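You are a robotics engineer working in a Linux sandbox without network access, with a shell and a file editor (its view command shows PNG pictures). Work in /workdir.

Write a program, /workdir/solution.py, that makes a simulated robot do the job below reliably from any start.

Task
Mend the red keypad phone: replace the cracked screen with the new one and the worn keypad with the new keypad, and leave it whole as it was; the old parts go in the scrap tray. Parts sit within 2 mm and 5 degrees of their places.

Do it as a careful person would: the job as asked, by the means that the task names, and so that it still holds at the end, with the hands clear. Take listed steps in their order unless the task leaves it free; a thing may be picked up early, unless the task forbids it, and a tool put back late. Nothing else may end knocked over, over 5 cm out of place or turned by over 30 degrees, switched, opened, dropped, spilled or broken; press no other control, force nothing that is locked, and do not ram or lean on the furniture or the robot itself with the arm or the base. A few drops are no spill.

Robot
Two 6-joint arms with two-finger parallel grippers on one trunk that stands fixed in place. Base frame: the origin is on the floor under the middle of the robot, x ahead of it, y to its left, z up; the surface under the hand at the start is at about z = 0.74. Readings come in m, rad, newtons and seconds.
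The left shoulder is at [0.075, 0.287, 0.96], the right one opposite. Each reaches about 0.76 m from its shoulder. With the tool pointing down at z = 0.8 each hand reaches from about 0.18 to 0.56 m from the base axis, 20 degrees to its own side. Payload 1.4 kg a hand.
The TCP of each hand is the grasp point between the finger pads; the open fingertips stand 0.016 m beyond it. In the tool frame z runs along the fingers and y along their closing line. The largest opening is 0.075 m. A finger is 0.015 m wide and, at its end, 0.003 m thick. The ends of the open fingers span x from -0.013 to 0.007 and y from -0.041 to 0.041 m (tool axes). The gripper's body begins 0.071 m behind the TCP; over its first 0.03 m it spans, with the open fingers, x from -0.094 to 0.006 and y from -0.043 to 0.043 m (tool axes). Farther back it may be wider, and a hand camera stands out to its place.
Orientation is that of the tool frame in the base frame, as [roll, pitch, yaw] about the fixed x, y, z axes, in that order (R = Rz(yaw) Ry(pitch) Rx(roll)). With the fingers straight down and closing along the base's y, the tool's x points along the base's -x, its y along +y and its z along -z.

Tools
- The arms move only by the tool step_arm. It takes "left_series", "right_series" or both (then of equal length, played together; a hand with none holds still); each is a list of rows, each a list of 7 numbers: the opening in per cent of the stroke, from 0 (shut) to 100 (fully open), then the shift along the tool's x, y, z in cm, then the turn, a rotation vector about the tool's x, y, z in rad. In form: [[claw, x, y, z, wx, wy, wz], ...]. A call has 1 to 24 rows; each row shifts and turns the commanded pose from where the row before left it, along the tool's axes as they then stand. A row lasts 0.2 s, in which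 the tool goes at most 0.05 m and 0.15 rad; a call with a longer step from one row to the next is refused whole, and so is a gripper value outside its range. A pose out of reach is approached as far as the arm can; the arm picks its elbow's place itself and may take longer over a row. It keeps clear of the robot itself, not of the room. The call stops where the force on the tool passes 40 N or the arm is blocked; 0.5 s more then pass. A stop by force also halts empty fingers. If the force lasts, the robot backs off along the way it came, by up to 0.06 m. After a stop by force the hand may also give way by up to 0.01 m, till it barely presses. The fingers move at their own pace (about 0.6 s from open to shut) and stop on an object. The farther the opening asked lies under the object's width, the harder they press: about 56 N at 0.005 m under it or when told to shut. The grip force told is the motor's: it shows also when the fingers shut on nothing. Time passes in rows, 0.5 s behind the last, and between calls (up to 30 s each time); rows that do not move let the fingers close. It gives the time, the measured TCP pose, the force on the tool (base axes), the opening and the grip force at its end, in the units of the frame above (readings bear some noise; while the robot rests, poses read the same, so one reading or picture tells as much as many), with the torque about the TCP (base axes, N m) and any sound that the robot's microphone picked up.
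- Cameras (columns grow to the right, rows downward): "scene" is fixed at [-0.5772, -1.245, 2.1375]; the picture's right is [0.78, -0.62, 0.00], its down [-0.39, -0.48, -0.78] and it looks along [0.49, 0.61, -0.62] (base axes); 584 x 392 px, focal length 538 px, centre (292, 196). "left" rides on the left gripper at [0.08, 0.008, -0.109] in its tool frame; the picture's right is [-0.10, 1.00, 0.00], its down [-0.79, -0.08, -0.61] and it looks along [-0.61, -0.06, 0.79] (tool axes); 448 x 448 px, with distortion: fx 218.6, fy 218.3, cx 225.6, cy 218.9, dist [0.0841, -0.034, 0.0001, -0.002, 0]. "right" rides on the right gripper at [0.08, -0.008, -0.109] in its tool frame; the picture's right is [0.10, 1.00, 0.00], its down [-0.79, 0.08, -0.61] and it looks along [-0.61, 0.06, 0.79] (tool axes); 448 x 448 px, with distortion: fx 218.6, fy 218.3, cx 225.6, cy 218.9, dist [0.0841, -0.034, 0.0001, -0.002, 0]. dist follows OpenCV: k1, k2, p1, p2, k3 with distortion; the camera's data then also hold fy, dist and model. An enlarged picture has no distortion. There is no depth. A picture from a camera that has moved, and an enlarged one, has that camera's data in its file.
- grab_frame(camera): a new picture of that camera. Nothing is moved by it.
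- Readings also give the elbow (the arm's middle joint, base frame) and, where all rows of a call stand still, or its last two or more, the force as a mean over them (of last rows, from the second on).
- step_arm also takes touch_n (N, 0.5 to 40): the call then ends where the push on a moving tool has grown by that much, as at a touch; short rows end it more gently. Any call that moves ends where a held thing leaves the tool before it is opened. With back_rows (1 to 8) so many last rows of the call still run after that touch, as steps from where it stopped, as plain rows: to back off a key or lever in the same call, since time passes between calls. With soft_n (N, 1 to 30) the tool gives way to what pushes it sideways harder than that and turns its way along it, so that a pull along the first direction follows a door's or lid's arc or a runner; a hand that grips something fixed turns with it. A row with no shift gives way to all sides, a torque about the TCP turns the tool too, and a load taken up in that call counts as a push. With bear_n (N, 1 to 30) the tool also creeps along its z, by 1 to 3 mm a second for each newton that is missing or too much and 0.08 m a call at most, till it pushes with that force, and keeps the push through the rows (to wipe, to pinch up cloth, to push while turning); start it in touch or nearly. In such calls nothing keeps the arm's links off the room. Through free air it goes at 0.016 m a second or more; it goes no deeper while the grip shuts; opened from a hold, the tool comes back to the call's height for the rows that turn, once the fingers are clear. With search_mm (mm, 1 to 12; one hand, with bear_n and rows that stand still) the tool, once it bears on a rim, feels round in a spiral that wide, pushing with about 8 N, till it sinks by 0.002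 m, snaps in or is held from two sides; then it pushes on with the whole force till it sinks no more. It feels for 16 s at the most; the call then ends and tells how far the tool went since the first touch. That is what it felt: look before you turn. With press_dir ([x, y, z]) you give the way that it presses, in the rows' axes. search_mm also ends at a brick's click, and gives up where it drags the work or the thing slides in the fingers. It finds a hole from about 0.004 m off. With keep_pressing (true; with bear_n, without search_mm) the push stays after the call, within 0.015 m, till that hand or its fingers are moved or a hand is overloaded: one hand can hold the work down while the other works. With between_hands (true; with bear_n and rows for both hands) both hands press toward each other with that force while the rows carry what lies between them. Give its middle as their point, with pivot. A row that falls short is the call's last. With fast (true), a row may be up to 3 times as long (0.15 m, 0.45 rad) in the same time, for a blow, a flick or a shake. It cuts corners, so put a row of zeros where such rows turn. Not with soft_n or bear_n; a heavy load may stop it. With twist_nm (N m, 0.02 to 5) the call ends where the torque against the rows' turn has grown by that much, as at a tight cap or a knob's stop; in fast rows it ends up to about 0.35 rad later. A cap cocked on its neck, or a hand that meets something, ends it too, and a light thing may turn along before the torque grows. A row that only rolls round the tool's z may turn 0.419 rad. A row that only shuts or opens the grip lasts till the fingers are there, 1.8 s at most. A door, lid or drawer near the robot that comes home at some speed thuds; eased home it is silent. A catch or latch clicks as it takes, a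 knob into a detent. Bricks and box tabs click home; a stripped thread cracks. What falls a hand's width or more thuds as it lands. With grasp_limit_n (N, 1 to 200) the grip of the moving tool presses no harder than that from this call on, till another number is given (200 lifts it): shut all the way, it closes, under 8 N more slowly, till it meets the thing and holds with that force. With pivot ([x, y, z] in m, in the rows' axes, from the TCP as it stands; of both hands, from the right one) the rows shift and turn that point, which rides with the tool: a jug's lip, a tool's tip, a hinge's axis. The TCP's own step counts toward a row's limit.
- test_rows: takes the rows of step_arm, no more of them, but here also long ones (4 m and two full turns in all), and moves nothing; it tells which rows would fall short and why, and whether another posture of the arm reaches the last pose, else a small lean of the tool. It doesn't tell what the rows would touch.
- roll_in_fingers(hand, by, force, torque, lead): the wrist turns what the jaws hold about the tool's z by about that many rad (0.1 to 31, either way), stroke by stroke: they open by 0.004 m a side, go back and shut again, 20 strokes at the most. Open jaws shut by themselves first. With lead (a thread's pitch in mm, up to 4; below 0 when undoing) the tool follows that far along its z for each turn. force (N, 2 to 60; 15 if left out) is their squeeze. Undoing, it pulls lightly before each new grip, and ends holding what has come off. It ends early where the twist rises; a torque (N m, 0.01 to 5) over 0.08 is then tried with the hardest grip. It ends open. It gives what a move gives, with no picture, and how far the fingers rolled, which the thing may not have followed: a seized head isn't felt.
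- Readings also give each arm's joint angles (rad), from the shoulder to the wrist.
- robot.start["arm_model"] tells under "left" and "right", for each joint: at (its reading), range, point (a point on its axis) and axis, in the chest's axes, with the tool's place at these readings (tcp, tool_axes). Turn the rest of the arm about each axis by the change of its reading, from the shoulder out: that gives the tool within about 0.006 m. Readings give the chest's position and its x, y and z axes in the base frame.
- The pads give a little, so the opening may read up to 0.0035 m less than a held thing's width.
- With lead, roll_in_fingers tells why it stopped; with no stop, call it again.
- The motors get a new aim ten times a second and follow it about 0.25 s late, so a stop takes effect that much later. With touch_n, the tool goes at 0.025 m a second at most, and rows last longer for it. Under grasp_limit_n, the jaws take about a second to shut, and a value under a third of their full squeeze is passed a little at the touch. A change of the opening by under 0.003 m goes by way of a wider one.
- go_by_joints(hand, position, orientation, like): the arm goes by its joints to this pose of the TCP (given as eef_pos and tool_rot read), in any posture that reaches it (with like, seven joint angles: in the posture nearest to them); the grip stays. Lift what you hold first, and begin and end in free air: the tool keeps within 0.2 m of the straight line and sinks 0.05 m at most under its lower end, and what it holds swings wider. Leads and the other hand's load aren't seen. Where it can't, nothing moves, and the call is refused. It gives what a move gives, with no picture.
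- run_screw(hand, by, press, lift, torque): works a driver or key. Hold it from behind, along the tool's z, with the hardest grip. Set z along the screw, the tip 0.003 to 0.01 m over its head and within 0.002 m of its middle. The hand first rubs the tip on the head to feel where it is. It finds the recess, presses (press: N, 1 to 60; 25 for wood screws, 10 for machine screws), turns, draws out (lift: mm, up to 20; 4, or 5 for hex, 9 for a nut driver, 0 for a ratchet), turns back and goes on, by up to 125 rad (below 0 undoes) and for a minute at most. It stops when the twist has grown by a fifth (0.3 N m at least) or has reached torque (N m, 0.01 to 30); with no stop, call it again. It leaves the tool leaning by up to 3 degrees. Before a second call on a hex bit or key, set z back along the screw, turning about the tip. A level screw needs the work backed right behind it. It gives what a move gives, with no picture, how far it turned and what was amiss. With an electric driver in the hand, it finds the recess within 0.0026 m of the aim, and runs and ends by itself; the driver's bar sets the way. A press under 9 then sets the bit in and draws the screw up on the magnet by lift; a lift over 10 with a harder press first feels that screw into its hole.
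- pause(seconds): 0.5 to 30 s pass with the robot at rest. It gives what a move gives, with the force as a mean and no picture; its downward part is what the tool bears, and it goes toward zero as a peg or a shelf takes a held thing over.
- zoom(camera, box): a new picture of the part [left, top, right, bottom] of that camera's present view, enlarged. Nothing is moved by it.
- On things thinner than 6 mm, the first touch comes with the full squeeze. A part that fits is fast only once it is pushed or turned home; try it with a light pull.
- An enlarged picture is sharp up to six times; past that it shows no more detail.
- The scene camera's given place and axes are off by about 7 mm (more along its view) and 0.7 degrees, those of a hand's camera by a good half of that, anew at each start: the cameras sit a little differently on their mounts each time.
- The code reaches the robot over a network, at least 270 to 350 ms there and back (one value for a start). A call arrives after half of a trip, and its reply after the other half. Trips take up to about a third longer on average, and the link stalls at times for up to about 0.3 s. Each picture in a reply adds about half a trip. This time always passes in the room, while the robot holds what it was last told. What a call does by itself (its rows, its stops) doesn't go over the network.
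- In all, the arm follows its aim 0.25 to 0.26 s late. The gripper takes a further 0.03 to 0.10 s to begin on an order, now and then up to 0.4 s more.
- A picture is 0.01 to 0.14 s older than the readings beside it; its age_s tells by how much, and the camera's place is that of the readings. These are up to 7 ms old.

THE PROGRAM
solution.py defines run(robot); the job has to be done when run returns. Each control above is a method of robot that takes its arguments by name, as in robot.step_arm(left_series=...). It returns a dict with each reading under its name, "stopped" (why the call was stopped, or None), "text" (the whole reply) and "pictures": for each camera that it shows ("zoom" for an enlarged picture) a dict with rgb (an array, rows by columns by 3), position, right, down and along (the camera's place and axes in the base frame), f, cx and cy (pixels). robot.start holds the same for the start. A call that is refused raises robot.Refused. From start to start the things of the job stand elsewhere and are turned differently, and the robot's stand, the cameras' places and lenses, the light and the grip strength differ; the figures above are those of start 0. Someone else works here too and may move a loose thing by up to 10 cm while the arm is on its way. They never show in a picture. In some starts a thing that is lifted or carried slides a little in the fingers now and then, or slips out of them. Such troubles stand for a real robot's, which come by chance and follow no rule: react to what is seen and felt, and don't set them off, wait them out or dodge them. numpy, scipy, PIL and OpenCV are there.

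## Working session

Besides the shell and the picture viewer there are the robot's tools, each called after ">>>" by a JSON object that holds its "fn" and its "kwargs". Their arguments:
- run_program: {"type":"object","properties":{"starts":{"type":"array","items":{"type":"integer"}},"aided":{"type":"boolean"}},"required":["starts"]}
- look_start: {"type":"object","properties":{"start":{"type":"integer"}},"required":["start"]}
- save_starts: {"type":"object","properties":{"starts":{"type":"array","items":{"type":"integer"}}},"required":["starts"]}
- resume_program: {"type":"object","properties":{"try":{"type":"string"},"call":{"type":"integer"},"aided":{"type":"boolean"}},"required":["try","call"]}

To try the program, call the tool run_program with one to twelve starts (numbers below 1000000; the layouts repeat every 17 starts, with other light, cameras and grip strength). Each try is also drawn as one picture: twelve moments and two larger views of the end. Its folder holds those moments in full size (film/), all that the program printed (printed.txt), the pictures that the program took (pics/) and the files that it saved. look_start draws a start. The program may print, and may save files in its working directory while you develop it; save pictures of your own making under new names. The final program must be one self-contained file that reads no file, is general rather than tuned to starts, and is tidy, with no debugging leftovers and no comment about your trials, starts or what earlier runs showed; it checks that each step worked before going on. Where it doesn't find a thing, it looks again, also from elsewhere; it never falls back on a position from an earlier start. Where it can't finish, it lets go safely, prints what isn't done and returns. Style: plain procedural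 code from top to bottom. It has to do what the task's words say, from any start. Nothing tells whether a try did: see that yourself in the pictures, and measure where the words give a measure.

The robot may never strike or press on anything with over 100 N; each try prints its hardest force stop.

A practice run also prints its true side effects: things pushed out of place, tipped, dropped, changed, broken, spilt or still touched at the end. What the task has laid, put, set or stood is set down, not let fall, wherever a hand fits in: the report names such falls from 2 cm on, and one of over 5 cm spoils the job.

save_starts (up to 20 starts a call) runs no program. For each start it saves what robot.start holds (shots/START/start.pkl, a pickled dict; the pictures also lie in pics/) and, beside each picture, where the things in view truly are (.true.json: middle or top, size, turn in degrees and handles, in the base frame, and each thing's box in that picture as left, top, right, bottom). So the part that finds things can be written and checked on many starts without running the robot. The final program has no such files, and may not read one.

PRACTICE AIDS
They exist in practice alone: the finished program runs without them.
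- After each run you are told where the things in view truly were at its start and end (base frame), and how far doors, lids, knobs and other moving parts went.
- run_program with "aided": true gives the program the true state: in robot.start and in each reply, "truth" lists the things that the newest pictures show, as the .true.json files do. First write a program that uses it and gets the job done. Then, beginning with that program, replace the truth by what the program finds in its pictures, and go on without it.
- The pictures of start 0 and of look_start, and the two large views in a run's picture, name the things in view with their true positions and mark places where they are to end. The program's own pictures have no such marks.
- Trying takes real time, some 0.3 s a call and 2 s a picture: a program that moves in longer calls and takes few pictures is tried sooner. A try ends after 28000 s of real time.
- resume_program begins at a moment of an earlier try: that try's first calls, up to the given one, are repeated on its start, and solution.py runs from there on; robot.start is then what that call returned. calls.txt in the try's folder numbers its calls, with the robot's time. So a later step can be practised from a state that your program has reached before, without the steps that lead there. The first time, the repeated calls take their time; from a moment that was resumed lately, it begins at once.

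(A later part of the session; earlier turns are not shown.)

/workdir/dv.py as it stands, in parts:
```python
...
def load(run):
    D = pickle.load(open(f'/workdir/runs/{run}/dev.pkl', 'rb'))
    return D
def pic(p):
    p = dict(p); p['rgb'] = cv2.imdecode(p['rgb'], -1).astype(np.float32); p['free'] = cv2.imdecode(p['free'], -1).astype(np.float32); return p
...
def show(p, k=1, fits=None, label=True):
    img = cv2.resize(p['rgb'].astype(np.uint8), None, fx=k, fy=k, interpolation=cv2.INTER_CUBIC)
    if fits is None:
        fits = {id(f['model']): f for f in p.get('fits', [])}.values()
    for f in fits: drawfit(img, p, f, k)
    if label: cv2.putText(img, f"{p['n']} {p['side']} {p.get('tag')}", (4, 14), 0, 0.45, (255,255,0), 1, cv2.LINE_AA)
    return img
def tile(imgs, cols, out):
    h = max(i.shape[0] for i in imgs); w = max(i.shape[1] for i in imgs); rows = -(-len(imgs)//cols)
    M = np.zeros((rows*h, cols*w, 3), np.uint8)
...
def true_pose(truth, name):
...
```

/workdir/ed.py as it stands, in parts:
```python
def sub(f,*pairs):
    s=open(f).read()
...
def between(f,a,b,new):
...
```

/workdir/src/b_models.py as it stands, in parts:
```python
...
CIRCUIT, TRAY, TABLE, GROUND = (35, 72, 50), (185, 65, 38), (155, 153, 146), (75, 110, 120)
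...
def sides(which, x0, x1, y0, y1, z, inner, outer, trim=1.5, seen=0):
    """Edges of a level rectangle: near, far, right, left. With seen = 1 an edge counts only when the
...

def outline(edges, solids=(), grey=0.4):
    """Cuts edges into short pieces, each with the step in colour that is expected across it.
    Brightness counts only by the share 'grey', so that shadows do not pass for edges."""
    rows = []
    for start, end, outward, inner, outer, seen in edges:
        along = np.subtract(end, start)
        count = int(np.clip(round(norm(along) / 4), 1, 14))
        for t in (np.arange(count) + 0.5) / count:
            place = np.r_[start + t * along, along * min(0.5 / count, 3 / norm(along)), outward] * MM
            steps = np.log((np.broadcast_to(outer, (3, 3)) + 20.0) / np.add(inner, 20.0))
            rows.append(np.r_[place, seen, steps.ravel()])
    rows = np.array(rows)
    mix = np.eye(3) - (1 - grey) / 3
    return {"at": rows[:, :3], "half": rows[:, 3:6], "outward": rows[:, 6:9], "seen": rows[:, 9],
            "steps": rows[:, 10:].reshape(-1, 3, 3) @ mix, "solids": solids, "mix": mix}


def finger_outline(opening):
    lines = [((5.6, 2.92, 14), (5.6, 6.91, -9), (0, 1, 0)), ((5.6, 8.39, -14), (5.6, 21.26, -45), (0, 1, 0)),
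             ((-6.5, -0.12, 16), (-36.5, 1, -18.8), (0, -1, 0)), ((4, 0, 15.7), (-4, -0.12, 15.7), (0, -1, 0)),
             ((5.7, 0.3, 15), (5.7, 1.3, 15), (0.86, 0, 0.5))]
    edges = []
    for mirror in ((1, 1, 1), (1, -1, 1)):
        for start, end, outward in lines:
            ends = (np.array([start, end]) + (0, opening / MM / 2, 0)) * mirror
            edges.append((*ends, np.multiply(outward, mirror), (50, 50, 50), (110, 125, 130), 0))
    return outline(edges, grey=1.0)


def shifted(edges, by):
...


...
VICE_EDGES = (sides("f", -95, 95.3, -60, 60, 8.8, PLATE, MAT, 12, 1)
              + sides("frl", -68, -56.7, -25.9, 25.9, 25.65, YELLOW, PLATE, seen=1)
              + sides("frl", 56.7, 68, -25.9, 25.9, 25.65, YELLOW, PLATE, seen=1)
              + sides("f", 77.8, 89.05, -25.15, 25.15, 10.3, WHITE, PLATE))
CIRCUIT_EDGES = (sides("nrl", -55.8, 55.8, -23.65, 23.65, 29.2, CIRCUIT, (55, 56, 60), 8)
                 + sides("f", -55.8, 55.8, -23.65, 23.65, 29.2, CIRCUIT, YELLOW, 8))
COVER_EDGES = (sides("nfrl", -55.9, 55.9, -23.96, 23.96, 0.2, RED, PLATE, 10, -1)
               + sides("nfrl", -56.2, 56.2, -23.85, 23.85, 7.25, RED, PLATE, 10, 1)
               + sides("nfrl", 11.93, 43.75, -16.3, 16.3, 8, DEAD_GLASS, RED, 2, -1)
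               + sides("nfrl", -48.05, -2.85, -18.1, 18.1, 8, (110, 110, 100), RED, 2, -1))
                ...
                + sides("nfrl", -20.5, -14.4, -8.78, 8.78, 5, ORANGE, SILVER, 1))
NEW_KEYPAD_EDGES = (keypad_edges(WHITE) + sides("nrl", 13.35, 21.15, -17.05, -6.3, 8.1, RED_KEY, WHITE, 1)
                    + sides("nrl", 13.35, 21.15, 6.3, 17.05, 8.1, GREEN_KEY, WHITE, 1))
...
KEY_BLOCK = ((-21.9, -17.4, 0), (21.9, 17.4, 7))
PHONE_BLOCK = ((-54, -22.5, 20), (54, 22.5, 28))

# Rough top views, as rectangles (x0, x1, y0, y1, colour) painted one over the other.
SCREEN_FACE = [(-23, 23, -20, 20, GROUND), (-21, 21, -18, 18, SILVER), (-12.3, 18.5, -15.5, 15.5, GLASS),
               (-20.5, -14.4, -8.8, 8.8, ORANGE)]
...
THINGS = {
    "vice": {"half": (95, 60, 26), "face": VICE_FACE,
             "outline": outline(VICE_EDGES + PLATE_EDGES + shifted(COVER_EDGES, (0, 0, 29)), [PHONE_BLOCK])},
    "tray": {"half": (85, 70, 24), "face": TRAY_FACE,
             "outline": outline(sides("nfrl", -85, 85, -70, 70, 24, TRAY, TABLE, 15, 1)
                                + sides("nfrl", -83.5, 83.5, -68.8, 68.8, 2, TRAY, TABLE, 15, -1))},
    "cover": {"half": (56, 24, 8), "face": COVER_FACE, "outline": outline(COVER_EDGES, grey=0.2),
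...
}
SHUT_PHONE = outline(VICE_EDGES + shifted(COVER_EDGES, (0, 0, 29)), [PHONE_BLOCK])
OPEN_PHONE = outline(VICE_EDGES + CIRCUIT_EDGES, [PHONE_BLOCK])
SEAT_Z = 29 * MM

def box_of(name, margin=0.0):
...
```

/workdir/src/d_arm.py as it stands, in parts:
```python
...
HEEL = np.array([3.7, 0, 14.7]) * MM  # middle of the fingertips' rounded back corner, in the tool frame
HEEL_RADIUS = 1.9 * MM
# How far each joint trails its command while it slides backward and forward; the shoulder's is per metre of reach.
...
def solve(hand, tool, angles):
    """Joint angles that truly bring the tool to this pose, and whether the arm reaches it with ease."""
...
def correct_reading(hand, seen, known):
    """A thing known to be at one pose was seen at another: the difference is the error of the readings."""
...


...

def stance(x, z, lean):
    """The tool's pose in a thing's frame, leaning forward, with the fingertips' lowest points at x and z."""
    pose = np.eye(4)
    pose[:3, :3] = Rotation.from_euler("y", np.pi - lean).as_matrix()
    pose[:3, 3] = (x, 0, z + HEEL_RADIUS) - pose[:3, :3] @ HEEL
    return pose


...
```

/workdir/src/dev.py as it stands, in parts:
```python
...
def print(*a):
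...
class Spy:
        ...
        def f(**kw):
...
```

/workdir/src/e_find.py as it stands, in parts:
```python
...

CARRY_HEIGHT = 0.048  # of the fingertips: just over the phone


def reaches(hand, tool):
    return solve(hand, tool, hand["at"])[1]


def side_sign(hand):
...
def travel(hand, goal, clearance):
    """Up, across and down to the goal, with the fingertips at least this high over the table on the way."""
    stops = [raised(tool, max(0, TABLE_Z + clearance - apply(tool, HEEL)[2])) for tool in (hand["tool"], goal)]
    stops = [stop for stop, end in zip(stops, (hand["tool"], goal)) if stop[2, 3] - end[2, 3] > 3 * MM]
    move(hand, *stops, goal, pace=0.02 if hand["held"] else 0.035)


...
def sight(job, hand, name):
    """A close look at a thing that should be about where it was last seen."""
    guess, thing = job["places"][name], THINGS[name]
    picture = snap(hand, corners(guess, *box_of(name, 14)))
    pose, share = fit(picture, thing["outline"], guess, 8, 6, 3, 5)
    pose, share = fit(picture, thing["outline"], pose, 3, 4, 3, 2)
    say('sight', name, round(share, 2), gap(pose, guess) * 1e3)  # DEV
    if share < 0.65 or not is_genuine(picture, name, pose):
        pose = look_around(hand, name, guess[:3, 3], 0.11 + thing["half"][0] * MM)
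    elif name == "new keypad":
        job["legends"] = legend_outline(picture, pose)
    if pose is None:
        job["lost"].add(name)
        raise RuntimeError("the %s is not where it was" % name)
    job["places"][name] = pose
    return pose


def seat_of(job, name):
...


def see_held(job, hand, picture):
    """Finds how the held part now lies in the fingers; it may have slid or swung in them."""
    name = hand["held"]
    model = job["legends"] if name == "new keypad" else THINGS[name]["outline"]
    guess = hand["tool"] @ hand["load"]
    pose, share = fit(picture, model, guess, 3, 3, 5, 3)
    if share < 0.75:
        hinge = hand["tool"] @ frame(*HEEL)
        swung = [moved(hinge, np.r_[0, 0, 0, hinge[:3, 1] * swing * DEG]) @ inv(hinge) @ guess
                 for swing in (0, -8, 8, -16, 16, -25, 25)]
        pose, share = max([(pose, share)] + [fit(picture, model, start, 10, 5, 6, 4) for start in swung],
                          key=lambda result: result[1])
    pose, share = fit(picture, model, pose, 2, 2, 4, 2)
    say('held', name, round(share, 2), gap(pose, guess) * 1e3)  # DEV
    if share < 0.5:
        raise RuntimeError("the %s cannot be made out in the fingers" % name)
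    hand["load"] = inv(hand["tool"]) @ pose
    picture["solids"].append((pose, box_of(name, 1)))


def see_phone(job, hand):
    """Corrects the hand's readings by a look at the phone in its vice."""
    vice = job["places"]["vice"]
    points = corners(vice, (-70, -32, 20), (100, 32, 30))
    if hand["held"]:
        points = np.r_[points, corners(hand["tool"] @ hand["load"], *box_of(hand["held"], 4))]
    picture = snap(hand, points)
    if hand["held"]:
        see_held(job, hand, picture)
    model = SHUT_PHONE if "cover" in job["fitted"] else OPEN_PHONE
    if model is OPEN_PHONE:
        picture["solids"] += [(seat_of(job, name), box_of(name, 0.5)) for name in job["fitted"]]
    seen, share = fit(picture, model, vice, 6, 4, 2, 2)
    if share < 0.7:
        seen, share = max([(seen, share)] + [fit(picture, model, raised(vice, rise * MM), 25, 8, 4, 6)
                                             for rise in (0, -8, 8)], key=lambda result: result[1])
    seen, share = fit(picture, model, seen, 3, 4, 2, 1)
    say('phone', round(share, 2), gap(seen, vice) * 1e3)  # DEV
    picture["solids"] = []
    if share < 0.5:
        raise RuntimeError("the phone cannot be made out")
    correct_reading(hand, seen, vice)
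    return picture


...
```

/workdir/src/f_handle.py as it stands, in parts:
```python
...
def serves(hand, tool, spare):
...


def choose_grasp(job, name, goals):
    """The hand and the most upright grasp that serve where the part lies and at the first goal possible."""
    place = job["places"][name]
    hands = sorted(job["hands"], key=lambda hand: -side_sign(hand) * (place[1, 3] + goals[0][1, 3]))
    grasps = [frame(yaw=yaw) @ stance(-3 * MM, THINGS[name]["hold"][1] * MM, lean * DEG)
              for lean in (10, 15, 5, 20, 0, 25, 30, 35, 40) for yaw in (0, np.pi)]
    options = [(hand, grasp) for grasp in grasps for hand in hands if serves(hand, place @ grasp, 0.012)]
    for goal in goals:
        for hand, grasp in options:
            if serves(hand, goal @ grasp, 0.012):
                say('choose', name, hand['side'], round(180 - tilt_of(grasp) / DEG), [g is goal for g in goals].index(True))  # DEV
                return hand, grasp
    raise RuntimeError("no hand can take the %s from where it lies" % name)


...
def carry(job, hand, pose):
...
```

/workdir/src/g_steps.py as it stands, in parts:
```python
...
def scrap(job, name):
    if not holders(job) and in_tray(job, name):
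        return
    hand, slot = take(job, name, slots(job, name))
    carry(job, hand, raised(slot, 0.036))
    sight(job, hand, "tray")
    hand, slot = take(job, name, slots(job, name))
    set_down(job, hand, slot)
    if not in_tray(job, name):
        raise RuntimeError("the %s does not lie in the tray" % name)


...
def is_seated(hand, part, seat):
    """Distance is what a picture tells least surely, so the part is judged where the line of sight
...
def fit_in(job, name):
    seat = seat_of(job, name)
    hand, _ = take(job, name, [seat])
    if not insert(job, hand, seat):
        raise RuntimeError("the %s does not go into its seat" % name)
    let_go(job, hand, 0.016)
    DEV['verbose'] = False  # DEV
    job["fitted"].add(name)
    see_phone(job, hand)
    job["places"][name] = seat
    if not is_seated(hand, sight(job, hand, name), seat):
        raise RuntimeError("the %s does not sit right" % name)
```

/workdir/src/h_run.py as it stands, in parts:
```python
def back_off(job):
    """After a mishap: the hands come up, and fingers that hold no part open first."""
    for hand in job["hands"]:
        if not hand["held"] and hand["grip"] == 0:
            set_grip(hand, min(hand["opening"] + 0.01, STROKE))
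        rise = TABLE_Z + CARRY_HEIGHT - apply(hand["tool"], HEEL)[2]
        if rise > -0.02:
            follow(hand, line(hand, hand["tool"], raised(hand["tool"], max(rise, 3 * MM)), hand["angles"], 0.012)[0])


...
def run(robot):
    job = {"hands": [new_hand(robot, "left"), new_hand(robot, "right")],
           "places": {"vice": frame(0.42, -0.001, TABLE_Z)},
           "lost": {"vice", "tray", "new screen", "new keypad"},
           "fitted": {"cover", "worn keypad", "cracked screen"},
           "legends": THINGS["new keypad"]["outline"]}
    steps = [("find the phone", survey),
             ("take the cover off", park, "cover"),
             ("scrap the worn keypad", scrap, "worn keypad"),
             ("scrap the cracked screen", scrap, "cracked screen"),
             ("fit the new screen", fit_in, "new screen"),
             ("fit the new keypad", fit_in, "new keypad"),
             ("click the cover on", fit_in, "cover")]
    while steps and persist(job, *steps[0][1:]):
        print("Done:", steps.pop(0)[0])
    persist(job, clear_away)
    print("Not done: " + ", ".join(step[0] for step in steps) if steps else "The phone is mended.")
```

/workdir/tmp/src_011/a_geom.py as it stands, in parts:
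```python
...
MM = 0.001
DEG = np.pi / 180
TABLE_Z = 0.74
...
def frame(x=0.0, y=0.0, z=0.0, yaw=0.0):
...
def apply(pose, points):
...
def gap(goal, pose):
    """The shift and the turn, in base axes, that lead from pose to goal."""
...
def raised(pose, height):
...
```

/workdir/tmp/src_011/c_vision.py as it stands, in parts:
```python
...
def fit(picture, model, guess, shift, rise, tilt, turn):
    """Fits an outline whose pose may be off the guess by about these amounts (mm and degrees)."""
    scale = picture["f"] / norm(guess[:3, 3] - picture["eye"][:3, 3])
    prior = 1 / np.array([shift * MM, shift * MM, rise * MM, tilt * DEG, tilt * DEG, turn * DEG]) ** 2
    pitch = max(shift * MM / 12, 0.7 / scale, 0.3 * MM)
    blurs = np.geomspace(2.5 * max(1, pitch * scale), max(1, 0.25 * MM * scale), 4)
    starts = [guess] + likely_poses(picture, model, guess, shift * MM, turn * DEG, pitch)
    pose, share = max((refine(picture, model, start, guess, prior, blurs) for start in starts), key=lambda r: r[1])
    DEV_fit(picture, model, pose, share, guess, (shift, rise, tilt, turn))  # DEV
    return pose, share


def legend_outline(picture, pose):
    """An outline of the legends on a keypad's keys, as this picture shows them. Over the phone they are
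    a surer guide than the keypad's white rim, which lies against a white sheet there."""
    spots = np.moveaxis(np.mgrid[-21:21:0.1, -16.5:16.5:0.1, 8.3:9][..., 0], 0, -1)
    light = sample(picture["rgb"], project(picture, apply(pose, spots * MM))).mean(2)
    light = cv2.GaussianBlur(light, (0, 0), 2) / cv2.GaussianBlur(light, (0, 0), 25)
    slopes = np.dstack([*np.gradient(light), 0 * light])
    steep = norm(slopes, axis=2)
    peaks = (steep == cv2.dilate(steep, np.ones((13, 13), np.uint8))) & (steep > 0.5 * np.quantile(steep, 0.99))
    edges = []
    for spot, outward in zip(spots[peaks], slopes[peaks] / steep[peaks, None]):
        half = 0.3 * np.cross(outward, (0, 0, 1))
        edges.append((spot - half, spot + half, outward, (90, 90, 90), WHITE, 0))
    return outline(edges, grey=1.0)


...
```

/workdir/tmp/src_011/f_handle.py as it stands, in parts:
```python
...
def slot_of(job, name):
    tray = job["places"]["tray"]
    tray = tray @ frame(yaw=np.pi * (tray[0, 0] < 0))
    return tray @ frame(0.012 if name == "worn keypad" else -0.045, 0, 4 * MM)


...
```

```bash
cd /workdir && cat > e1.py <<'E'
from ed import *
sub('src/e_find.py','''def reaches(hand, tool):
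    return solve(hand, tool, hand["at"])[1]
''','''def reaches(hand, tool):
    camera = (tool @ hand["mount"])[[0, 2], 3]
    return norm(np.maximum(camera - TRUNK_EDGE, 0)) > 0.035 and solve(hand, tool, hand["at"])[1]
''','CARRY_HEIGHT = 0.048  # of the fingertips: just over the phone\n','''CARRY_HEIGHT = 0.048  # of the fingertips: just over the phone
TRUNK_EDGE = (0.156, 0.874)  # x and z of the upper front edge of the slab that bears the arms
''')
between('src/d_arm.py','def stance','\n\n# -----','''def tip_of(tool):
    """The middle of the lower of the fingertips' two rounded corners, in the tool frame."""
    return min(HEEL, TOE, key=lambda corner: tool[2, :3] @ corner)


def tip_height(tool):
    return apply(tool, tip_of(tool))[2] - TIP_RADIUS - TABLE_Z


def stance(x, z, lean):
    """The tool's pose in a thing's frame, leaning forward, with the fingertips' lowest points at x and z."""
    pose = np.eye(4)
    pose[:3, :3] = Rotation.from_euler("y", np.pi - lean).as_matrix()
    pose[:3, 3] = (x, 0, z + TIP_RADIUS) - pose[:3, :3] @ tip_of(pose)
    return pose
''')
sub('src/d_arm.py','HEEL_RADIUS = 1.9 * MM','TOE = np.array([-5.0, 0, 14.4]) * MM  # and of their front corner\nTIP_RADIUS = 1.9 * MM')
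sub('src/e_find.py','TABLE_Z + clearance - apply(tool, HEEL)[2]','clearance - tip_height(tool)','CARRY_HEIGHT = 0.048','CARRY_HEIGHT = 0.047')
sub('src/h_run.py','TABLE_Z + CARRY_HEIGHT - apply(hand["tool"], HEEL)[2]','CARRY_HEIGHT - tip_height(hand["tool"])')
sub('src/f_handle.py','''stance(-3 * MM, THINGS[name]["hold"][1] * MM, lean * DEG)
              for lean in (10, 15, 5, 20, 0, 25, 30, 35, 40) for''','''stance(np.copysign(3 * MM, -lean - 1), THINGS[name]["hold"][1] * MM, lean * DEG)
              for lean in (10, 15, 5, 20, 0, -5, 25, -10, 30, 35, -20, 40, -30) for''','serves(hand, place @ grasp, 0.012)','serves(hand, place @ grasp, 0.01)','serves(hand, goal @ grasp, 0.012)','serves(hand, goal @ grasp, 0.01)')
sub('src/g_steps.py','''    carry(job, hand, raised(slot, 0.036))
''','''    slot[:2, 3] = apply(job["places"]["tray"], (-0.045, 0, 0))[:2]  # from here the whole tray is in view
    carry(job, hand, raised(slot, 0.036))
''','''    tray = tray @ frame(yaw=np.pi * (tray[0, 0] < 0))
''','''    tray = job["places"]["tray"] = tray @ frame(yaw=np.pi * (tray[0, 0] < 0))
''')
E
python3 e1.py && ./build.sh dev
```

```text
(no output)
```

>>> {"fn": "run_program", "kwargs": {"starts": [15,11], "aided": true}}

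```text
start 15: the program ran to its end; ended at 210 s after 99 calls; force stops 0; side effects: none; picture: runs/013_start15/film.png
truly, at the start (base frame, m): new screen middle [0.36, -0.285, 0.755], turned -98.0 degrees; new keypad middle [0.273, -0.273, 0.757], turned -98.0 degrees; keypad phone body middle [0.355, -0.04, 0.766], turned -90.0 degrees; red front cover middle [0.355, -0.04, 0.773], turned -90.0 degrees; cracked screen middle [0.38, -0.04, 0.772], turned -90.0 degrees; worn keypad middle [0.329, -0.04, 0.773], turned -90.0 degrees; mend scrap top [0.356, 0.276, 0.744], turned -120.0 degrees; phone vice middle [0.355, -0.04, 0.753], turned -90.0 degrees; spares board middle [0.313, -0.279, 0.746], turned -98.0 degrees; scrap tray middle [0.356, 0.276, 0.752], turned -120.0 degrees; leaflet middle [0.663, -0.064, 0.873], turned -89.0 degrees; green cloth middle [0.615, 0.288, 0.757], its own corners [[0.62, 0.396, 0.741], [0.656, 0.274, 0.748], [0.607, 0.235, 0.783], [0.536, 0.371, 0.741]], 35% lying open
truly, at the end (base frame, m): new screen middle [0.36, -0.285, 0.755], turned -98.0 degrees; new keypad middle [0.273, -0.273, 0.757], turned -98.0 degrees; keypad phone body middle [0.355, -0.04, 0.766], turned -90.0 degrees; red front cover middle [0.351, 0.066, 0.744], turned -90.0 degrees; cracked screen middle [0.38, -0.04, 0.772], turned -90.0 degrees; worn keypad middle [0.252, 0.073, 0.744], turned -135.0 degrees; mend scrap top [0.356, 0.276, 0.744], turned -120.0 degrees; spares board middle [0.313, -0.279, 0.746], turned -98.0 degrees; scrap tray middle [0.356, 0.276, 0.752], turned -120.0 degrees; phone vice middle [0.355, -0.04, 0.753], turned -90.0 degrees; green cloth middle [0.615, 0.288, 0.757], its own corners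 [[0.62, 0.396, 0.741], [0.656, 0.274, 0.748], [0.607, 0.235, 0.783], [0.536, 0.371, 0.741]], 35% lying open; orange cloth middle [0.619, -0.371, 0.757], its own corners [[0.601, -0.398, 0.741], [0.632, -0.461, 0.741], [0.639, -0.432, 0.767], [0.612, -0.385, 0.8]], 16% lying open
Trying again: the tray is not where it was
Trying again: the tray is not where it was
Trying again: the tray is not where it was
Trying again: the tray is not where it was
Trying again: the tray is not where it was
Trying again: the tray is not where it was
Trying again: the tray is not where it was
Trying again: the tray is not where it was
Not done: scrap the worn keypad, scrap the cracked screen, fit the new screen, fit the new keypad, click the cover on

start 11: the program ran to its end; ended at 364 s after 196 calls; force stops 0; side effects: none; picture: runs/013_start11/film.png
truly, at the start (base frame, m): new screen middle [0.492, -0.089, 0.755], turned -59.0 degrees; new keypad middle [0.417, -0.133, 0.757], turned -59.0 degrees; keypad phone body middle [0.455, 0.11, 0.766], turned -90.0 degrees; red front cover middle [0.455, 0.11, 0.773], turned -90.0 degrees; cracked screen middle [0.481, 0.11, 0.772], turned -90.0 degrees; worn keypad middle [0.43, 0.11, 0.773], turned -90.0 degrees; mend scrap top [0.441, 0.424, 0.744], turned -90.0 degrees; phone vice middle [0.455, 0.11, 0.753], turned -90.0 degrees; scrap tray middle [0.441, 0.424, 0.752], turned -90.0 degrees; spares board middle [0.451, -0.113, 0.746], turned -59.0 degrees
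truly, at the end (base frame, m): new screen middle [0.48, 0.11, 0.772], turned -90.0 degrees; new keypad middle [0.429, 0.11, 0.773], turned -90.0 degrees; keypad phone body middle [0.455, 0.11, 0.766], turned -90.0 degrees; red front cover middle [0.449, 0.215, 0.744], turned -90.0 degrees; cracked screen middle [0.398, 0.421, 0.746], turned -90.0 degrees; worn keypad middle [0.458, 0.422, 0.748], turned -89.0 degrees; mend scrap top [0.441, 0.424, 0.744], turned -90.0 degrees; scrap tray middle [0.441, 0.424, 0.752], turned -90.0 degrees; spares board middle [0.451, -0.113, 0.746], turned -59.0 degrees; phone vice middle [0.455, 0.11, 0.753], turned -90.0 degrees
Trying again: the phone cannot be made out
Trying again: the phone cannot be made out
Trying again: the phone cannot be made out
Trying again: the phone cannot be made out
Trying again: the phone cannot be made out
Trying again: the phone cannot be made out
Trying again: the phone cannot be made out
Trying again: the phone cannot be made out
Not done: click the cover on
```

```bash
cd /workdir && grep "tray" runs/013_start15/log.txt | cut -c1-130 | head -6; sed -n '/picked new screen/,$p' runs/013_start11/log.txt | grep -v "sight\|send" | cut -c1-110 | head -90; cat > bad.py <<'E'
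"""bad.py RUN[:n,n] ... : tile the pictures whose last fit is poor"""
from dv import *
imgs=[]
for a in sys.argv[1:]:
    run,_,ns=a.partition(':'); D=load(run)
    if ns: ps=[p for p in D['pics'] if str(p['n']) in ns.split(',')]
    else:
        ps=[p for p in D['pics'] if p.get('fits') and p['fits'][-1]['share']<0.6]; print(run,[p['n'] for p in ps]); ps=ps[:1]
    imgs+=[show(pic(p),1.2) for p in ps]
tile(imgs,min(3,len(imgs)),'o.png')
E
python3 bad.py 013_start15 013_start11
```

```text
[13 31s] look_around tray left [352.6 247.3 740. ] 0.21500000000000002 [  -0.1   24.9   -2.7  -34.2    1.  -587.3]
[47 93s] sight tray 0.59 [ -0.8  -0.9  -0.6 -21.8  12.    2.5]
[48 93s] look_around tray left [352.6 272.2 737.3] 0.195 None
[48 93s] PRINT Trying again: the tray is not where it was
[51 101s] look_around tray left [352.6 272.2 737.3] 0.21500000000000002 [   0.6    6.4   -1.7  -16.4   -4.2 -591.2]
[53 107s] sight tray 0.54 [ -2.1  -7.3   1.3 -36.1  21.3   0.4]
[98 179s] picked new screen 0.0349
[100 185s] held new screen 0.85 [-0.1  0.  -0.  -0.2  3.4  1.1]
[100 185s] phone 0.98 [-0.   2.   1.  -1.7  3.5 -2.3]
[102 188s] held new screen 0.75 [ 0.5 -0.  -0.1  3.6 -6.  -2.7]
[102 188s] phone 0.92 [-0.5 -0.4 -0.8 -1.1  3.4  0.9]
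[102 188s]    miss [-0.6  0.8  0.8 -3.2  5.7  4.8]
[104 191s] held new screen 0.69 [-0.1  0.   0.  -0.1  0.9  1.4]
[104 191s] phone 0.9 [ 0.8  1.3  2.1  5.4 -2.8  0.9]
[104 191s]    miss [ 0.7  1.6  1.4 -0.8  2.4  2.9]
[106 194s] held new screen 0.75 [ 0.3  0.  -0.1  0.5 -1.8  0.4]
[106 194s] phone 0.9 [ 0.  -0.3 -0.3 -0.5  1.1 -0.3]
[106 194s]    miss [ 0.2  0.6  0.9 -4.6  5.5  1.6]
[108 196s] held new screen 0.75 [-0.2 -0.   0.1  1.8 -0.5 -1.1]
[108 196s] phone 0.94 [-0.2  0.1 -0.1  1.1  1.  -0. ]
[108 196s]    miss [ 0.5  0.   0.3 -9.5  7.   8.6]
[110 200s] held new screen 0.75 [ 0.2  0.  -0.1 -2.5  2.1 -0. ]
[110 200s] phone 0.91 [-0.4 -0.3 -1.  -4.6  0.7 -0.1]
[110 200s] >>> seated? [ 2.1  0.5  1.  11.  -5.6 -7.7] 
[112 203s] held new screen 0.62 [-0.4 -0.   0.1  0.2  1.   1.9]
[112 203s] phone 0.92 [-0.  -0.4  0.2  0.2 -0.6  0.8]
[112 203s] >>> seated? [ 1.7  0.4  0.9  9.7 -3.5 -6.3] 
[115 212s] held new screen 0.63 [-0.2  0.   0.1  2.2  1.3 -0.4]
[115 212s] phone 0.94 [ 0.3  0.2  0.   1.1 -2.3  1.2]
[115 212s] >>> seated? [ 0.6 -0.1  0.4  9.7 -3.7 -8. ] 
[119 219s] phone 0.95 [ 0.6 -0.   1.4  1.6 -4.1 -1.4]
[120 219s] >>> seated? [-0.5 -0.2  0.2  0.2  4.9 -7.7] 
[120 219s] PRINT Done: fit the new screen
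[122 224s] look_around new keypad right [ 455.3 -107.3  740. ] 0.1545 [-40.9 -30.8  11.1 -25.3  16.5 508.4]
[122 224s] choose new keypad right 25 0
[124 230s]    miss [  2.2   0.9 -34.8  17.4 -25.8  -3.2]
[126 234s]    miss [  1.3   0.3 -15.  -15.5  27.8  -3.4]
[128 237s]    miss [ 3.1  2.1  1.9  2.3 -9.3  0.6]
[130 239s]    miss [-2.9 -0.4 -0.5 -5.9  9.5  0.4]
[132 242s]    miss [ 0.   0.3 -0.  -2.9 -2.7 -0.1]
[135 247s] held new keypad 1.0 [ 0.1 -0.2 -0.3  3.5  1.1  1.1]
[135 247s] picked new keypad 0.0349
[137 253s] held new keypad 0.99 [-0.1 -0.   0.1 -1.6  0.  -0. ]
[137 253s] phone 0.84 [-0.6 -2.3 -2.6 -7.2  3.6  2.2]
[139 256s] held new keypad 0.98 [ 0.1 -0.  -0.1  0.8 -0.1 -0.3]
[139 256s] phone 0.94 [ 2.  -1.5  0.7 -2.7 -2.7 -4. ]
[139 256s]    miss [-0.  -0.6  3.8 -2.8 -1.8 -2.9]
[141 258s] held new keypad 0.94 [ 0.1  0.  -0.   0.6 -1.1 -0.3]
[141 258s] phone 0.94 [-0.2  0.7  0.7  3.1  0.2  0.5]
[141 258s]    miss [ 0.3  0.4  0.7 -1.6  2.2 -6.2]
[143 262s] held new keypad 0.93 [-0.  -0.   0.1 -0.6 -0.  -0.1]
[143 262s] phone 0.95 [-1.3  0.7 -0.9 -0.6  2.4  3.6]
[143 262s] >>> seated? [ 4.4  1.4  2.1  3.1 -7.5  5.3] 
[145 265s] held new keypad 0.93 [-0.   0.  -0.   0.6  0.5  0.3]
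[145 265s] phone 0.95 [-0.3  0.4  0.1 -0.7 -1.5 -0.3]
[145 265s] >>> seated? [ 3.   0.5  1.8  1.4 -1.9  6.7] 
[148 274s] held new keypad 0.97 [-0.  -0.   0.   0.9 -0.3 -0.1]
[148 274s] phone 0.97 [-0.3  0.1  0.2 -0.3 -0.   0. ]
[148 274s] >>> seated? [ 0.1 -0.1  0.4  2.4  1.2  4. ] 
[152 279s] phone 0.96 [ 1.  -0.   0.6  3.9 -0.8 -0.1]
[153 279s] >>> seated? [-0.3 -0.1  0.5 -0.5  5.6  2.6] 
[153 279s] PRINT Done: fit the new keypad
[153 279s] choose cover left 10 0
[157 292s]    miss [  1.4  -1.1 -29.   -1.7  -9.1  -0.4]
[159 295s]    miss [  0.5  -0.5 -14.    1.7   0.6  -4.3]
[161 298s]    miss [ 1.3 -0.7  0.3 -2.2 -7.3 -3.4]
[164 303s] held cover 1.0 [-0.2  0.8  0.5 -3.6  4.4  0.4]
[164 303s] picked cover 0.047
[166 308s] held cover 1.01 [ 0.  -0.1 -0.1  0.7 -0.6 -0.1]
[166 308s] phone 0.49 [-1.7 -0.5 -3.  -2.1 46.8 -2.4]
[166 308s] PRINT Trying again: the phone cannot be made out
[169 313s] held cover 1.0 [ 0.   0.  -0.  -1.7 -0.3  0.8]
[169 313s] phone 0.48 [-0.8  0.8 -3.1 -3.4 44.1  2. ]
[169 313s] PRINT Trying again: the phone cannot be made out
[172 318s] held cover 1.0 [-0.1 -0.   0.1  2.8  0.7 -0.2]
[172 318s] phone 0.48 [-1.8 -0.1 -2.7 -2.1 47.8 -2. ]
[172 318s] PRINT Trying again: the phone cannot be made out
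[175 323s] held cover 1.0 [-0.1  0.   0.1  1.1  0.6  0.4]
[175 323s] phone 0.47 [-1.2  0.3 -2.3 -5.5 45.   1.8]
[175 323s] PRINT Trying again: the phone cannot be made out
[178 328s] held cover 1.01 [ 0.  -0.  -0.  -2.6 -0.3 -0.5]
[178 328s] phone 0.47 [-1.2  0.5 -2.4 -5.5 46.5  2.6]
[178 328s] PRINT Trying again: the phone cannot be made out
[181 333s] held cover 1.0 [ 0.1 -0.  -0.1  0.1 -1.2  0. ]
[181 333s] phone 0.47 [-1.5 -0.6 -2.5 -1.5 45.1 -2. ]
[181 333s] PRINT Trying again: the phone cannot be made out
[184 338s] held cover 1.0 [-0.1  0.   0.1  0.5  1.2  0.3]
[184 338s] phone 0.47 [-1.6  0.1 -2.8 -4.3 46.8  0.5]
[184 338s] PRINT Trying again: the phone cannot be made out
[187 343s] held cover 1.01 [-0.   0.   0.   0.1  0.1 -0.5]
[187 343s] phone 0.48 [-2.1 -1.2 -2.8 -3.1 46.9 -1.5]
[187 343s] PRINT Trying again: the phone cannot be made out
[190 350s] held cover 1.0 [ 0.   0.1  0.  -0.8  0.5 -0.4]
[191 354s] set down cover [-0.   0.3 -0.9  2.  -2.4  1.6]
[196 364s] PRINT Not done: click the cover on
[196 364s] real 450 cpu 31
013_start15 [47, 48, 53, 59, 65, 71, 77, 83, 89]
013_start11 [166, 169, 172, 175, 178, 181, 184, 187]
```

View /workdir/o.png

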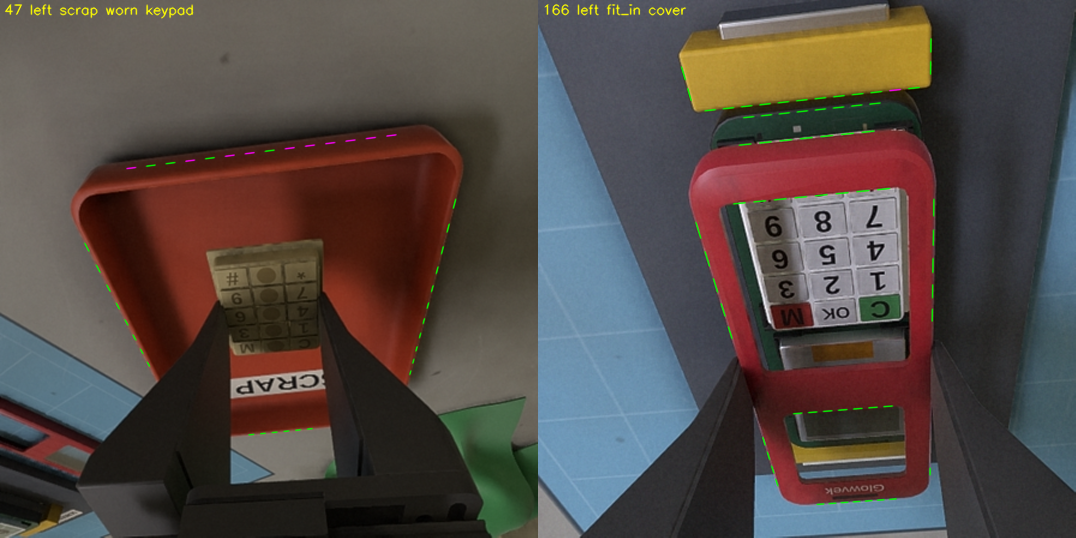

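```bash
cd /workdir && cat > e1.py <<'E'
from ed import *
sub('src/b_models.py','def outline(edges, solids=(), grey=0.4):','def outline(edges, solids=(), grey=0.4, slack=0.25):',
'''so that shadows do not pass for edges."""''','''so that shadows do not pass for edges.
    The edges may lie about 'slack' off where they are said to be."""''',
'"solids": solids, "mix": mix}','"solids": solids, "mix": mix, "slack": slack * MM}',
'''+ sides("nfrl", -83.5, 83.5, -68.8, 68.8, 2, TRAY, TABLE, 15, -1))}''','''+ sides("nfrl", -84.5, 84.5, -69.5, 69.5, 2, TRAY, TABLE, 15, -1), (), 0.1, 1.2)}''',
'''SHUT_PHONE = outline(VICE_EDGES + shifted(COVER_EDGES, (0, 0, 29)), [PHONE_BLOCK])
OPEN_PHONE = outline(VICE_EDGES + CIRCUIT_EDGES, [PHONE_BLOCK])
''','',
'''PHONE_BLOCK = ((-54, -22.5, 20), (54, 22.5, 28))
''','''PHONE_BLOCK = ((-54, -22.5, 20), (54, 22.5, 28))
COVER_BARS = [((x0, y0, 0), (x1, y1, 8)) for x0, x1, y0, y1 in
              ((-57, -47, -25, 25), (-4, 13, -25, 25), (43, 57, -25, 25), (-57, 57, -25, -16), (-57, 57, 16, 25))]
''')
sub('src/c_vision.py','max(1, 0.25 * MM * scale)','max(1, model["slack"] * scale)','0.7 / scale, 0.3 * MM)','0.7 / scale, 1.2 * model["slack"])',
'def legend_outline(','def legend_edges(','An outline of the legends','The edges of the legends','    return outline(edges, grey=1.0)\n','    return edges\n')
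sub('src/e_find.py','job["legends"] = legend_outline(picture, pose)','job["legends"] = legend_edges(picture, seat_of(job, name) if name in job["fitted"] else pose)',
'model = job["legends"] if name','model = outline(job["legends"], grey=1.0) if name',
'''    picture["solids"].append((pose, box_of(name, 1)))''','''    picture["solids"] += [(pose, box) for box in (COVER_BARS if name == "cover" else [box_of(name, 1)])]''',
'''    model = SHUT_PHONE if "cover" in job["fitted"] else OPEN_PHONE
    if model is OPEN_PHONE:
        picture["solids"] += [(seat_of(job, name), box_of(name, 0.5)) for name in job["fitted"]]
''','''    if "cover" in job["fitted"]:
        edges = shifted(COVER_EDGES, (0, 0, 29))
    else:
        edges = CIRCUIT_EDGES + shifted(job["legends"], (-25.5, 0, 29)) * ("new keypad" in job["fitted"])
        picture["solids"] += [(raised(seat_of(job, name), -0.5 * MM), box_of(name, 0.5)) for name in job["fitted"]]
    model = outline(VICE_EDGES + edges, [PHONE_BLOCK])
''','''    picture["solids"] = []
''','','''    correct_reading(hand, seen, vice)
    return picture
''','''    correct_reading(hand, seen, vice)
''')
sub('src/h_run.py','THINGS["new keypad"]["outline"]','NEW_KEYPAD_EDGES')
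sub('src/g_steps.py','''    job["fitted"].add(name)
    see_phone(job, hand)
    job["places"][name] = seat
    if not is_seated(hand, sight(job, hand, name), seat):
''','''    job["fitted"].add(name)
    see_phone(job, hand)
    if not is_seated(hand, sight(job, hand, name), seat):
''','''    seat = seat_of(job, name)
    hand, _ =''','''    seat = seat_of(job, name)
    job["fitted"].discard(name)
    hand, _ =''')
E
python3 e1.py && ./build.sh dev && cat > t23.py <<'E'
from dv import *
np.set_printoptions(precision=1)
for run in sys.argv[1:]:
  D=load(run); k=0
  for p in D['pics']:
    fs=[f for f in p.get('fits',[]) if abs(abs(f['model']['at'][:,0]).max()-.085)<1e-4 and f['prior']==(8,6,3,5)]
    if not fs or k>2: continue
    k+=1; q=pic(p); q['solids']=[]; m=THINGS['tray']['outline']
    pose,s=fit(q,m,fs[0]['guess'],8,6,3,5); pose,s=fit(q,m,pose,3,4,3,2)
    print(run,p['n'],round(s,2),gap(pose,true_pose(p['truth'],'scrap tray'))*1e3)
E
python3 t23.py 011_start13 011_start12 013_start15 013_start11
```

```text
011_start13 53 1.0 [ 5.8 31.1 -3.8 78.7 -7.2 20.5]
011_start13 89 1.0 [ 5.  31.8 -4.  78.7 -4.2 20.4]
011_start12 69 1.0 [   8.6    3.3   -0.8  -16.8  -46.  3124.3]
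011_start12 89 1.0 [   7.8    2.6   -1.2  -14.9  -47.7 3124.3]
013_start15 47 1.0 [ -5.5  -3.9  -2.9 -61.1  15.7 -63. ]
013_start15 53 1.0 [ -5.9  -4.   -2.7 -56.7  14.5 -65.6]
013_start15 59 1.0 [ -6.   -4.   -2.7 -56.1  15.  -63.3]
013_start11 47 1.0 [  0.4  -8.7   0.1 -43.7  -7.1 -11.7]
013_start11 71 1.0 [  0.5  -8.6   0.4 -40.   -7.6  -8.8]
```

>>> {"fn": "run_program", "kwargs": {"starts": [15,8], "aided": true}}

```text
start 15: the program ran to its end; ended at 382 s after 199 calls; force stops 0; side effects: none; picture: runs/014_start15/film.png
truly, at the start (base frame, m): new screen middle [0.36, -0.285, 0.755], turned -98.0 degrees; new keypad middle [0.273, -0.273, 0.757], turned -98.0 degrees; keypad phone body middle [0.355, -0.04, 0.766], turned -90.0 degrees; red front cover middle [0.355, -0.04, 0.773], turned -90.0 degrees; cracked screen middle [0.38, -0.04, 0.772], turned -90.0 degrees; worn keypad middle [0.329, -0.04, 0.773], turned -90.0 degrees; mend scrap top [0.356, 0.276, 0.744], turned -120.0 degrees; phone vice middle [0.355, -0.04, 0.753], turned -90.0 degrees; spares board middle [0.313, -0.279, 0.746], turned -98.0 degrees; scrap tray middle [0.356, 0.276, 0.752], turned -120.0 degrees; leaflet middle [0.663, -0.064, 0.873], turned -89.0 degrees; green cloth middle [0.615, 0.288, 0.757], its own corners [[0.62, 0.396, 0.741], [0.656, 0.274, 0.748], [0.607, 0.235, 0.783], [0.536, 0.371, 0.741]], 35% lying open
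truly, at the end (base frame, m): new screen middle [0.381, -0.04, 0.772], turned -90.0 degrees; new keypad middle [0.329, -0.04, 0.773], turned -90.0 degrees; keypad phone body middle [0.355, -0.04, 0.766], turned -90.0 degrees; red front cover middle [0.35, 0.065, 0.744], turned -90.0 degrees; cracked screen middle [0.319, 0.294, 0.746], turned -120.0 degrees; worn keypad middle [0.369, 0.26, 0.748], turned -121.0 degrees; mend scrap top [0.356, 0.276, 0.744], turned -120.0 degrees; spares board middle [0.313, -0.279, 0.746], turned -98.0 degrees; scrap tray middle [0.356, 0.276, 0.752], turned -120.0 degrees; phone vice middle [0.355, -0.04, 0.753], turned -90.0 degrees; green cloth middle [0.615, 0.288, 0.757], its own corners [[0.62, 0.396, 0.741], [0.656, 0.274, 0.748], [0.607, 0.235, 0.783], [0.536, 0.371, 0.741]], 35% lying open; orange cloth middle [0.619, -0.371, 0.757], its own corners [[0.601, -0.398, 0.741], [0.632, -0.461, 0.741], [0.639, -0.432, 0.767], [0.612, -0.385, 0.8]], 16% lying open
Trying again: the phone cannot be made out
Trying again: the phone cannot be made out
Trying again: the phone cannot be made out
Trying again: the phone cannot be made out
Trying again: the phone cannot be made out
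Trying again: the phone cannot be made out
Trying again: the phone cannot be made out
Trying again: the phone cannot be made out
Not done: click the cover on

start 8: the program ran to its end; ended at 390 s after 215 calls; force stops 0; side effects: none; picture: runs/014_start8/film.png
truly, at the start (base frame, m): new screen middle [0.563, -0.121, 0.755], turned -97.0 degrees; new keypad middle [0.476, -0.11, 0.757], turned -97.0 degrees; keypad phone body middle [0.505, 0.06, 0.766], turned -90.0 degrees; red front cover middle [0.505, 0.06, 0.773], turned -90.0 degrees; cracked screen middle [0.531, 0.06, 0.772], turned -90.0 degrees; worn keypad middle [0.48, 0.06, 0.773], turned -90.0 degrees; mend scrap top [0.498, 0.365, 0.744], turned -69.0 degrees; scrap tray middle [0.498, 0.365, 0.752], turned -69.0 degrees; phone vice middle [0.505, 0.06, 0.753], turned -90.0 degrees
truly, at the end (base frame, m): new screen middle [0.531, 0.06, 0.772], turned -90.0 degrees; new keypad middle [0.484, 0.06, 0.774], turned -91.0 degrees; keypad phone body middle [0.505, 0.06, 0.766], turned -90.0 degrees; red front cover middle [0.493, 0.163, 0.744], turned -90.0 degrees; cracked screen middle [0.46, 0.349, 0.746], turned -69.0 degrees; worn keypad middle [0.513, 0.373, 0.748], turned -68.0 degrees; mend scrap top [0.498, 0.365, 0.744], turned -69.0 degrees; scrap tray middle [0.498, 0.365, 0.752], turned -69.0 degrees; spares board middle [0.515, -0.115, 0.746], turned -97.0 degrees; phone vice middle [0.505, 0.06, 0.753], turned -90.0 degrees
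Trying again: the new keypad does not sit right
Trying again: the new keypad has moved
Trying again: the new keypad has moved
Trying again: the new keypad has moved
Trying again: the new keypad has moved
Trying again: the new keypad has moved
Trying again: the new keypad has moved
Trying again: the new keypad has moved
Not done: fit the new keypad, click the cover on
```

```bash
cd /workdir && sed -n '/picked new screen/,$p' runs/014_start15/log.txt | grep  "seated\|choose\|phone 0.[0-6]" | cut -c1-110 | head -14; sed -n '/picked new keypad/,$p' runs/014_start8/log.txt | grep -v "held" | cut -c1-150 | head -44; python3 bad.py 014_start15
```

```text
[104 199s] >>> seated? [ 0.6 -0.4  0.3 -1.4 12.6  1.5] 
[106 202s] >>> seated? [ 0.7 -0.4  0.4  0.5 13.7  2.7] 
[111 209s] >>> seated? [ 0.2 -0.3  0.3  1.2  2.5 -0.1] 
[113 214s] choose new keypad right 5 0
[134 254s] >>> seated? [-0.  -0.2  0.4 -8.2  4.9 -3.1] 
[136 258s] >>> seated? [  0.1  -0.1   0.4 -10.    3.3  -3.7] 
[141 264s] >>> seated? [-0.2 -0.1  0.3 -0.1 15.  -0.1] 
[141 264s] choose cover left 10 0
[163 308s] phone 0.5 [-0.7  0.4 -0.8  7.7 -1.2 -0.5]
[168 318s] phone 0.46 [ -0.4  -0.5  -1.3 -15.8  -0.8  -5.5]
[171 324s] phone 0.46 [ 1.1  1.2 -0.8  5.6 -3.   5.3]
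[176 333s] phone 0.48 [ 1.4  1.2 -1.2 -0.9 -4.4  4. ]
[181 343s] phone 0.49 [ 1.2  1.8 -0.6 21.1 -8.5  9.3]
[184 349s] phone 0.47 [-0.3  0.3 -0.7  3.3 -1.5  1.2]
[135 242s] picked new keypad 0.035
[137 248s] phone 0.85 [-1.   0.8  1.1 -1.6 -1.7  1.2]
[139 251s] phone 0.93 [-0.2 -0.  -0.  -0.1 -1.3 -0.2]
[139 251s]    miss [-0.6  0.9 -1.   0.5 -4.8 -0.5]
[141 254s] phone 0.98 [-0.3  0.1 -0.   1.1  1.3  1. ]
[141 254s]    miss [ 0.2  0.1 -0.7 -3.  -8.  -2. ]
[142 257s]    send right 8 heel [482.9  56.6 775.3] lag [ 6.2 12.9  6.5 -8.9 -7.6 11.2] F [-4.3, -4.3, 1.4] op 0.035 26.3
[143 257s] phone 0.99 [0.1 0.4 0.  0.  0.5 0.6]
[143 257s] >>> seated? [1.6 0.1 1.4 1.6 7.8 2.7] 
[144 260s]    send right 8 heel [484.1  54.9 775.2] lag [ 5.   2.5  9.5  6.  -5.4  3.5] F [-3.9, -4.0, 0.4] op 0.035 25.9
[145 260s] phone 0.99 [ 1.3 -1.4 -0.  -1.  -0.2 -2.2]
[145 260s] >>> seated? [1.6 0.2 1.4 0.8 8.2 2.9] 
[146 266s]    send right 24 heel [481.7  56.4 774.8] lag [ 2.1 19.1  9.4 17.6 -5.5  6.1] F [-2.0, -1.5, 2.7] op 0.035 26.0
[147 269s]    send right 8 heel [482.6  56.5 775. ] lag [ 3.   1.4 12.2  5.3 -4.6  1.8] F [-5.0, -4.7, 0.5] op 0.035 25.7
[148 269s] phone 0.93 [-0.1  0.1 -0.   0.2 -0.1 -0.4]
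[148 269s] >>> seated? [ 1.1  0.3  1.2  3.5 12.9  7.1] 
[149 271s]    send right 2 heel [483.   56.  775.5] lag [ 2.7 -8.9  0.8 -3.1  0.8  1. ] F [-3.8, -2.1, 0.0] op 0.035 25.8
[150 272s]    send right 2 heel [482.9  56.3 775.7] lag [ 2.2 -8.7  1.1 -2.9  1.4  1.8] F [-3.6, -2.8, -1.4] op 0.049 0.1
[151 275s]    send right 8 heel [483.   56.2 793.1] lag [  2.2 -22.5 -14.4  12.1   0.3   1.3] F [3.0, 1.8, -0.4] op 0.049 0.0
[152 275s] phone 0.81 [ 0.2 -0.1  0.9 -0.4 -0.4  0.1]
[153 275s] sight new keypad 0.81 [ -0.8   0.2  -0.9  -5.6  29.7 -14.2]
[153 275s] >>> seated? [-0.1  0.   0.8 -2.1 42.3 -8.7] 
[153 275s] PRINT Trying again: the new keypad does not sit right
[154 278s] choose new keypad left 10 0
[157 288s] sight new keypad 0.93 [  5.3   1.4   3.2   6.1 -68.5   1.9]
[157 288s]    miss [  1.9   2.2 -29.4  12.  -54.8   1.3]
[159 292s] sight new keypad 0.87 [ 0.3  0.2  0.1 -9.  -7.7 -3.2]
[159 292s]    miss [  1.6  -1.7  -8.8 -15.4 -17.3  -4.4]
[161 294s] sight new keypad 0.85 [ 5.6 -0.8 -0.3 -4.  21.1 -1.9]
[161 294s]    miss [ 6.2 -0.9 -0.9 -7.3 18.8  3.8]
[163 297s] sight new keypad 0.88 [  5.3   0.8  -4.2   2.6 -44.6   7.7]
[163 297s]    miss [ 5.1 -1.2 -1.6  4.5 -6.8  2.6]
[163 297s] PRINT Trying again: the new keypad has moved
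[164 300s] choose new keypad left 10 0
[166 303s] sight new keypad 0.93 [-10.    1.6   3.1   8.3  28.4   0.1]
[166 303s]    miss [-10.    2.  -25.9   8.8  24.4   0.9]
[168 306s] sight new keypad 0.89 [-1.7 -2.2  0.9 -5.9 -2.1 -3.8]
[168 306s]    miss [ -3.3  -0.8 -15.4   0.4   5.1  -5.1]
[170 310s] sight new keypad 0.84 [-0.2 -0.4 -0.6  0.   2.9 -2.5]
[170 310s]    miss [-1.2 -0.9 -1.5  2.   4.  -5.5]
[172 312s] sight new keypad 0.83 [-0.2  0.1  0.  -1.2 -0.2  0.8]
[172 312s]    miss [-1.1  0.4 -1.3  6.6  2.6 -3.7]
[174 314s] sight new keypad 0.83 [-0.   0.2  0.  -1.4  1.  -0.2]
[174 314s]    miss [-0.8  0.5 -1.1  4.1  3.1 -3.9]
014_start15 [163, 168, 171, 176, 181, 184, 187, 190]
```

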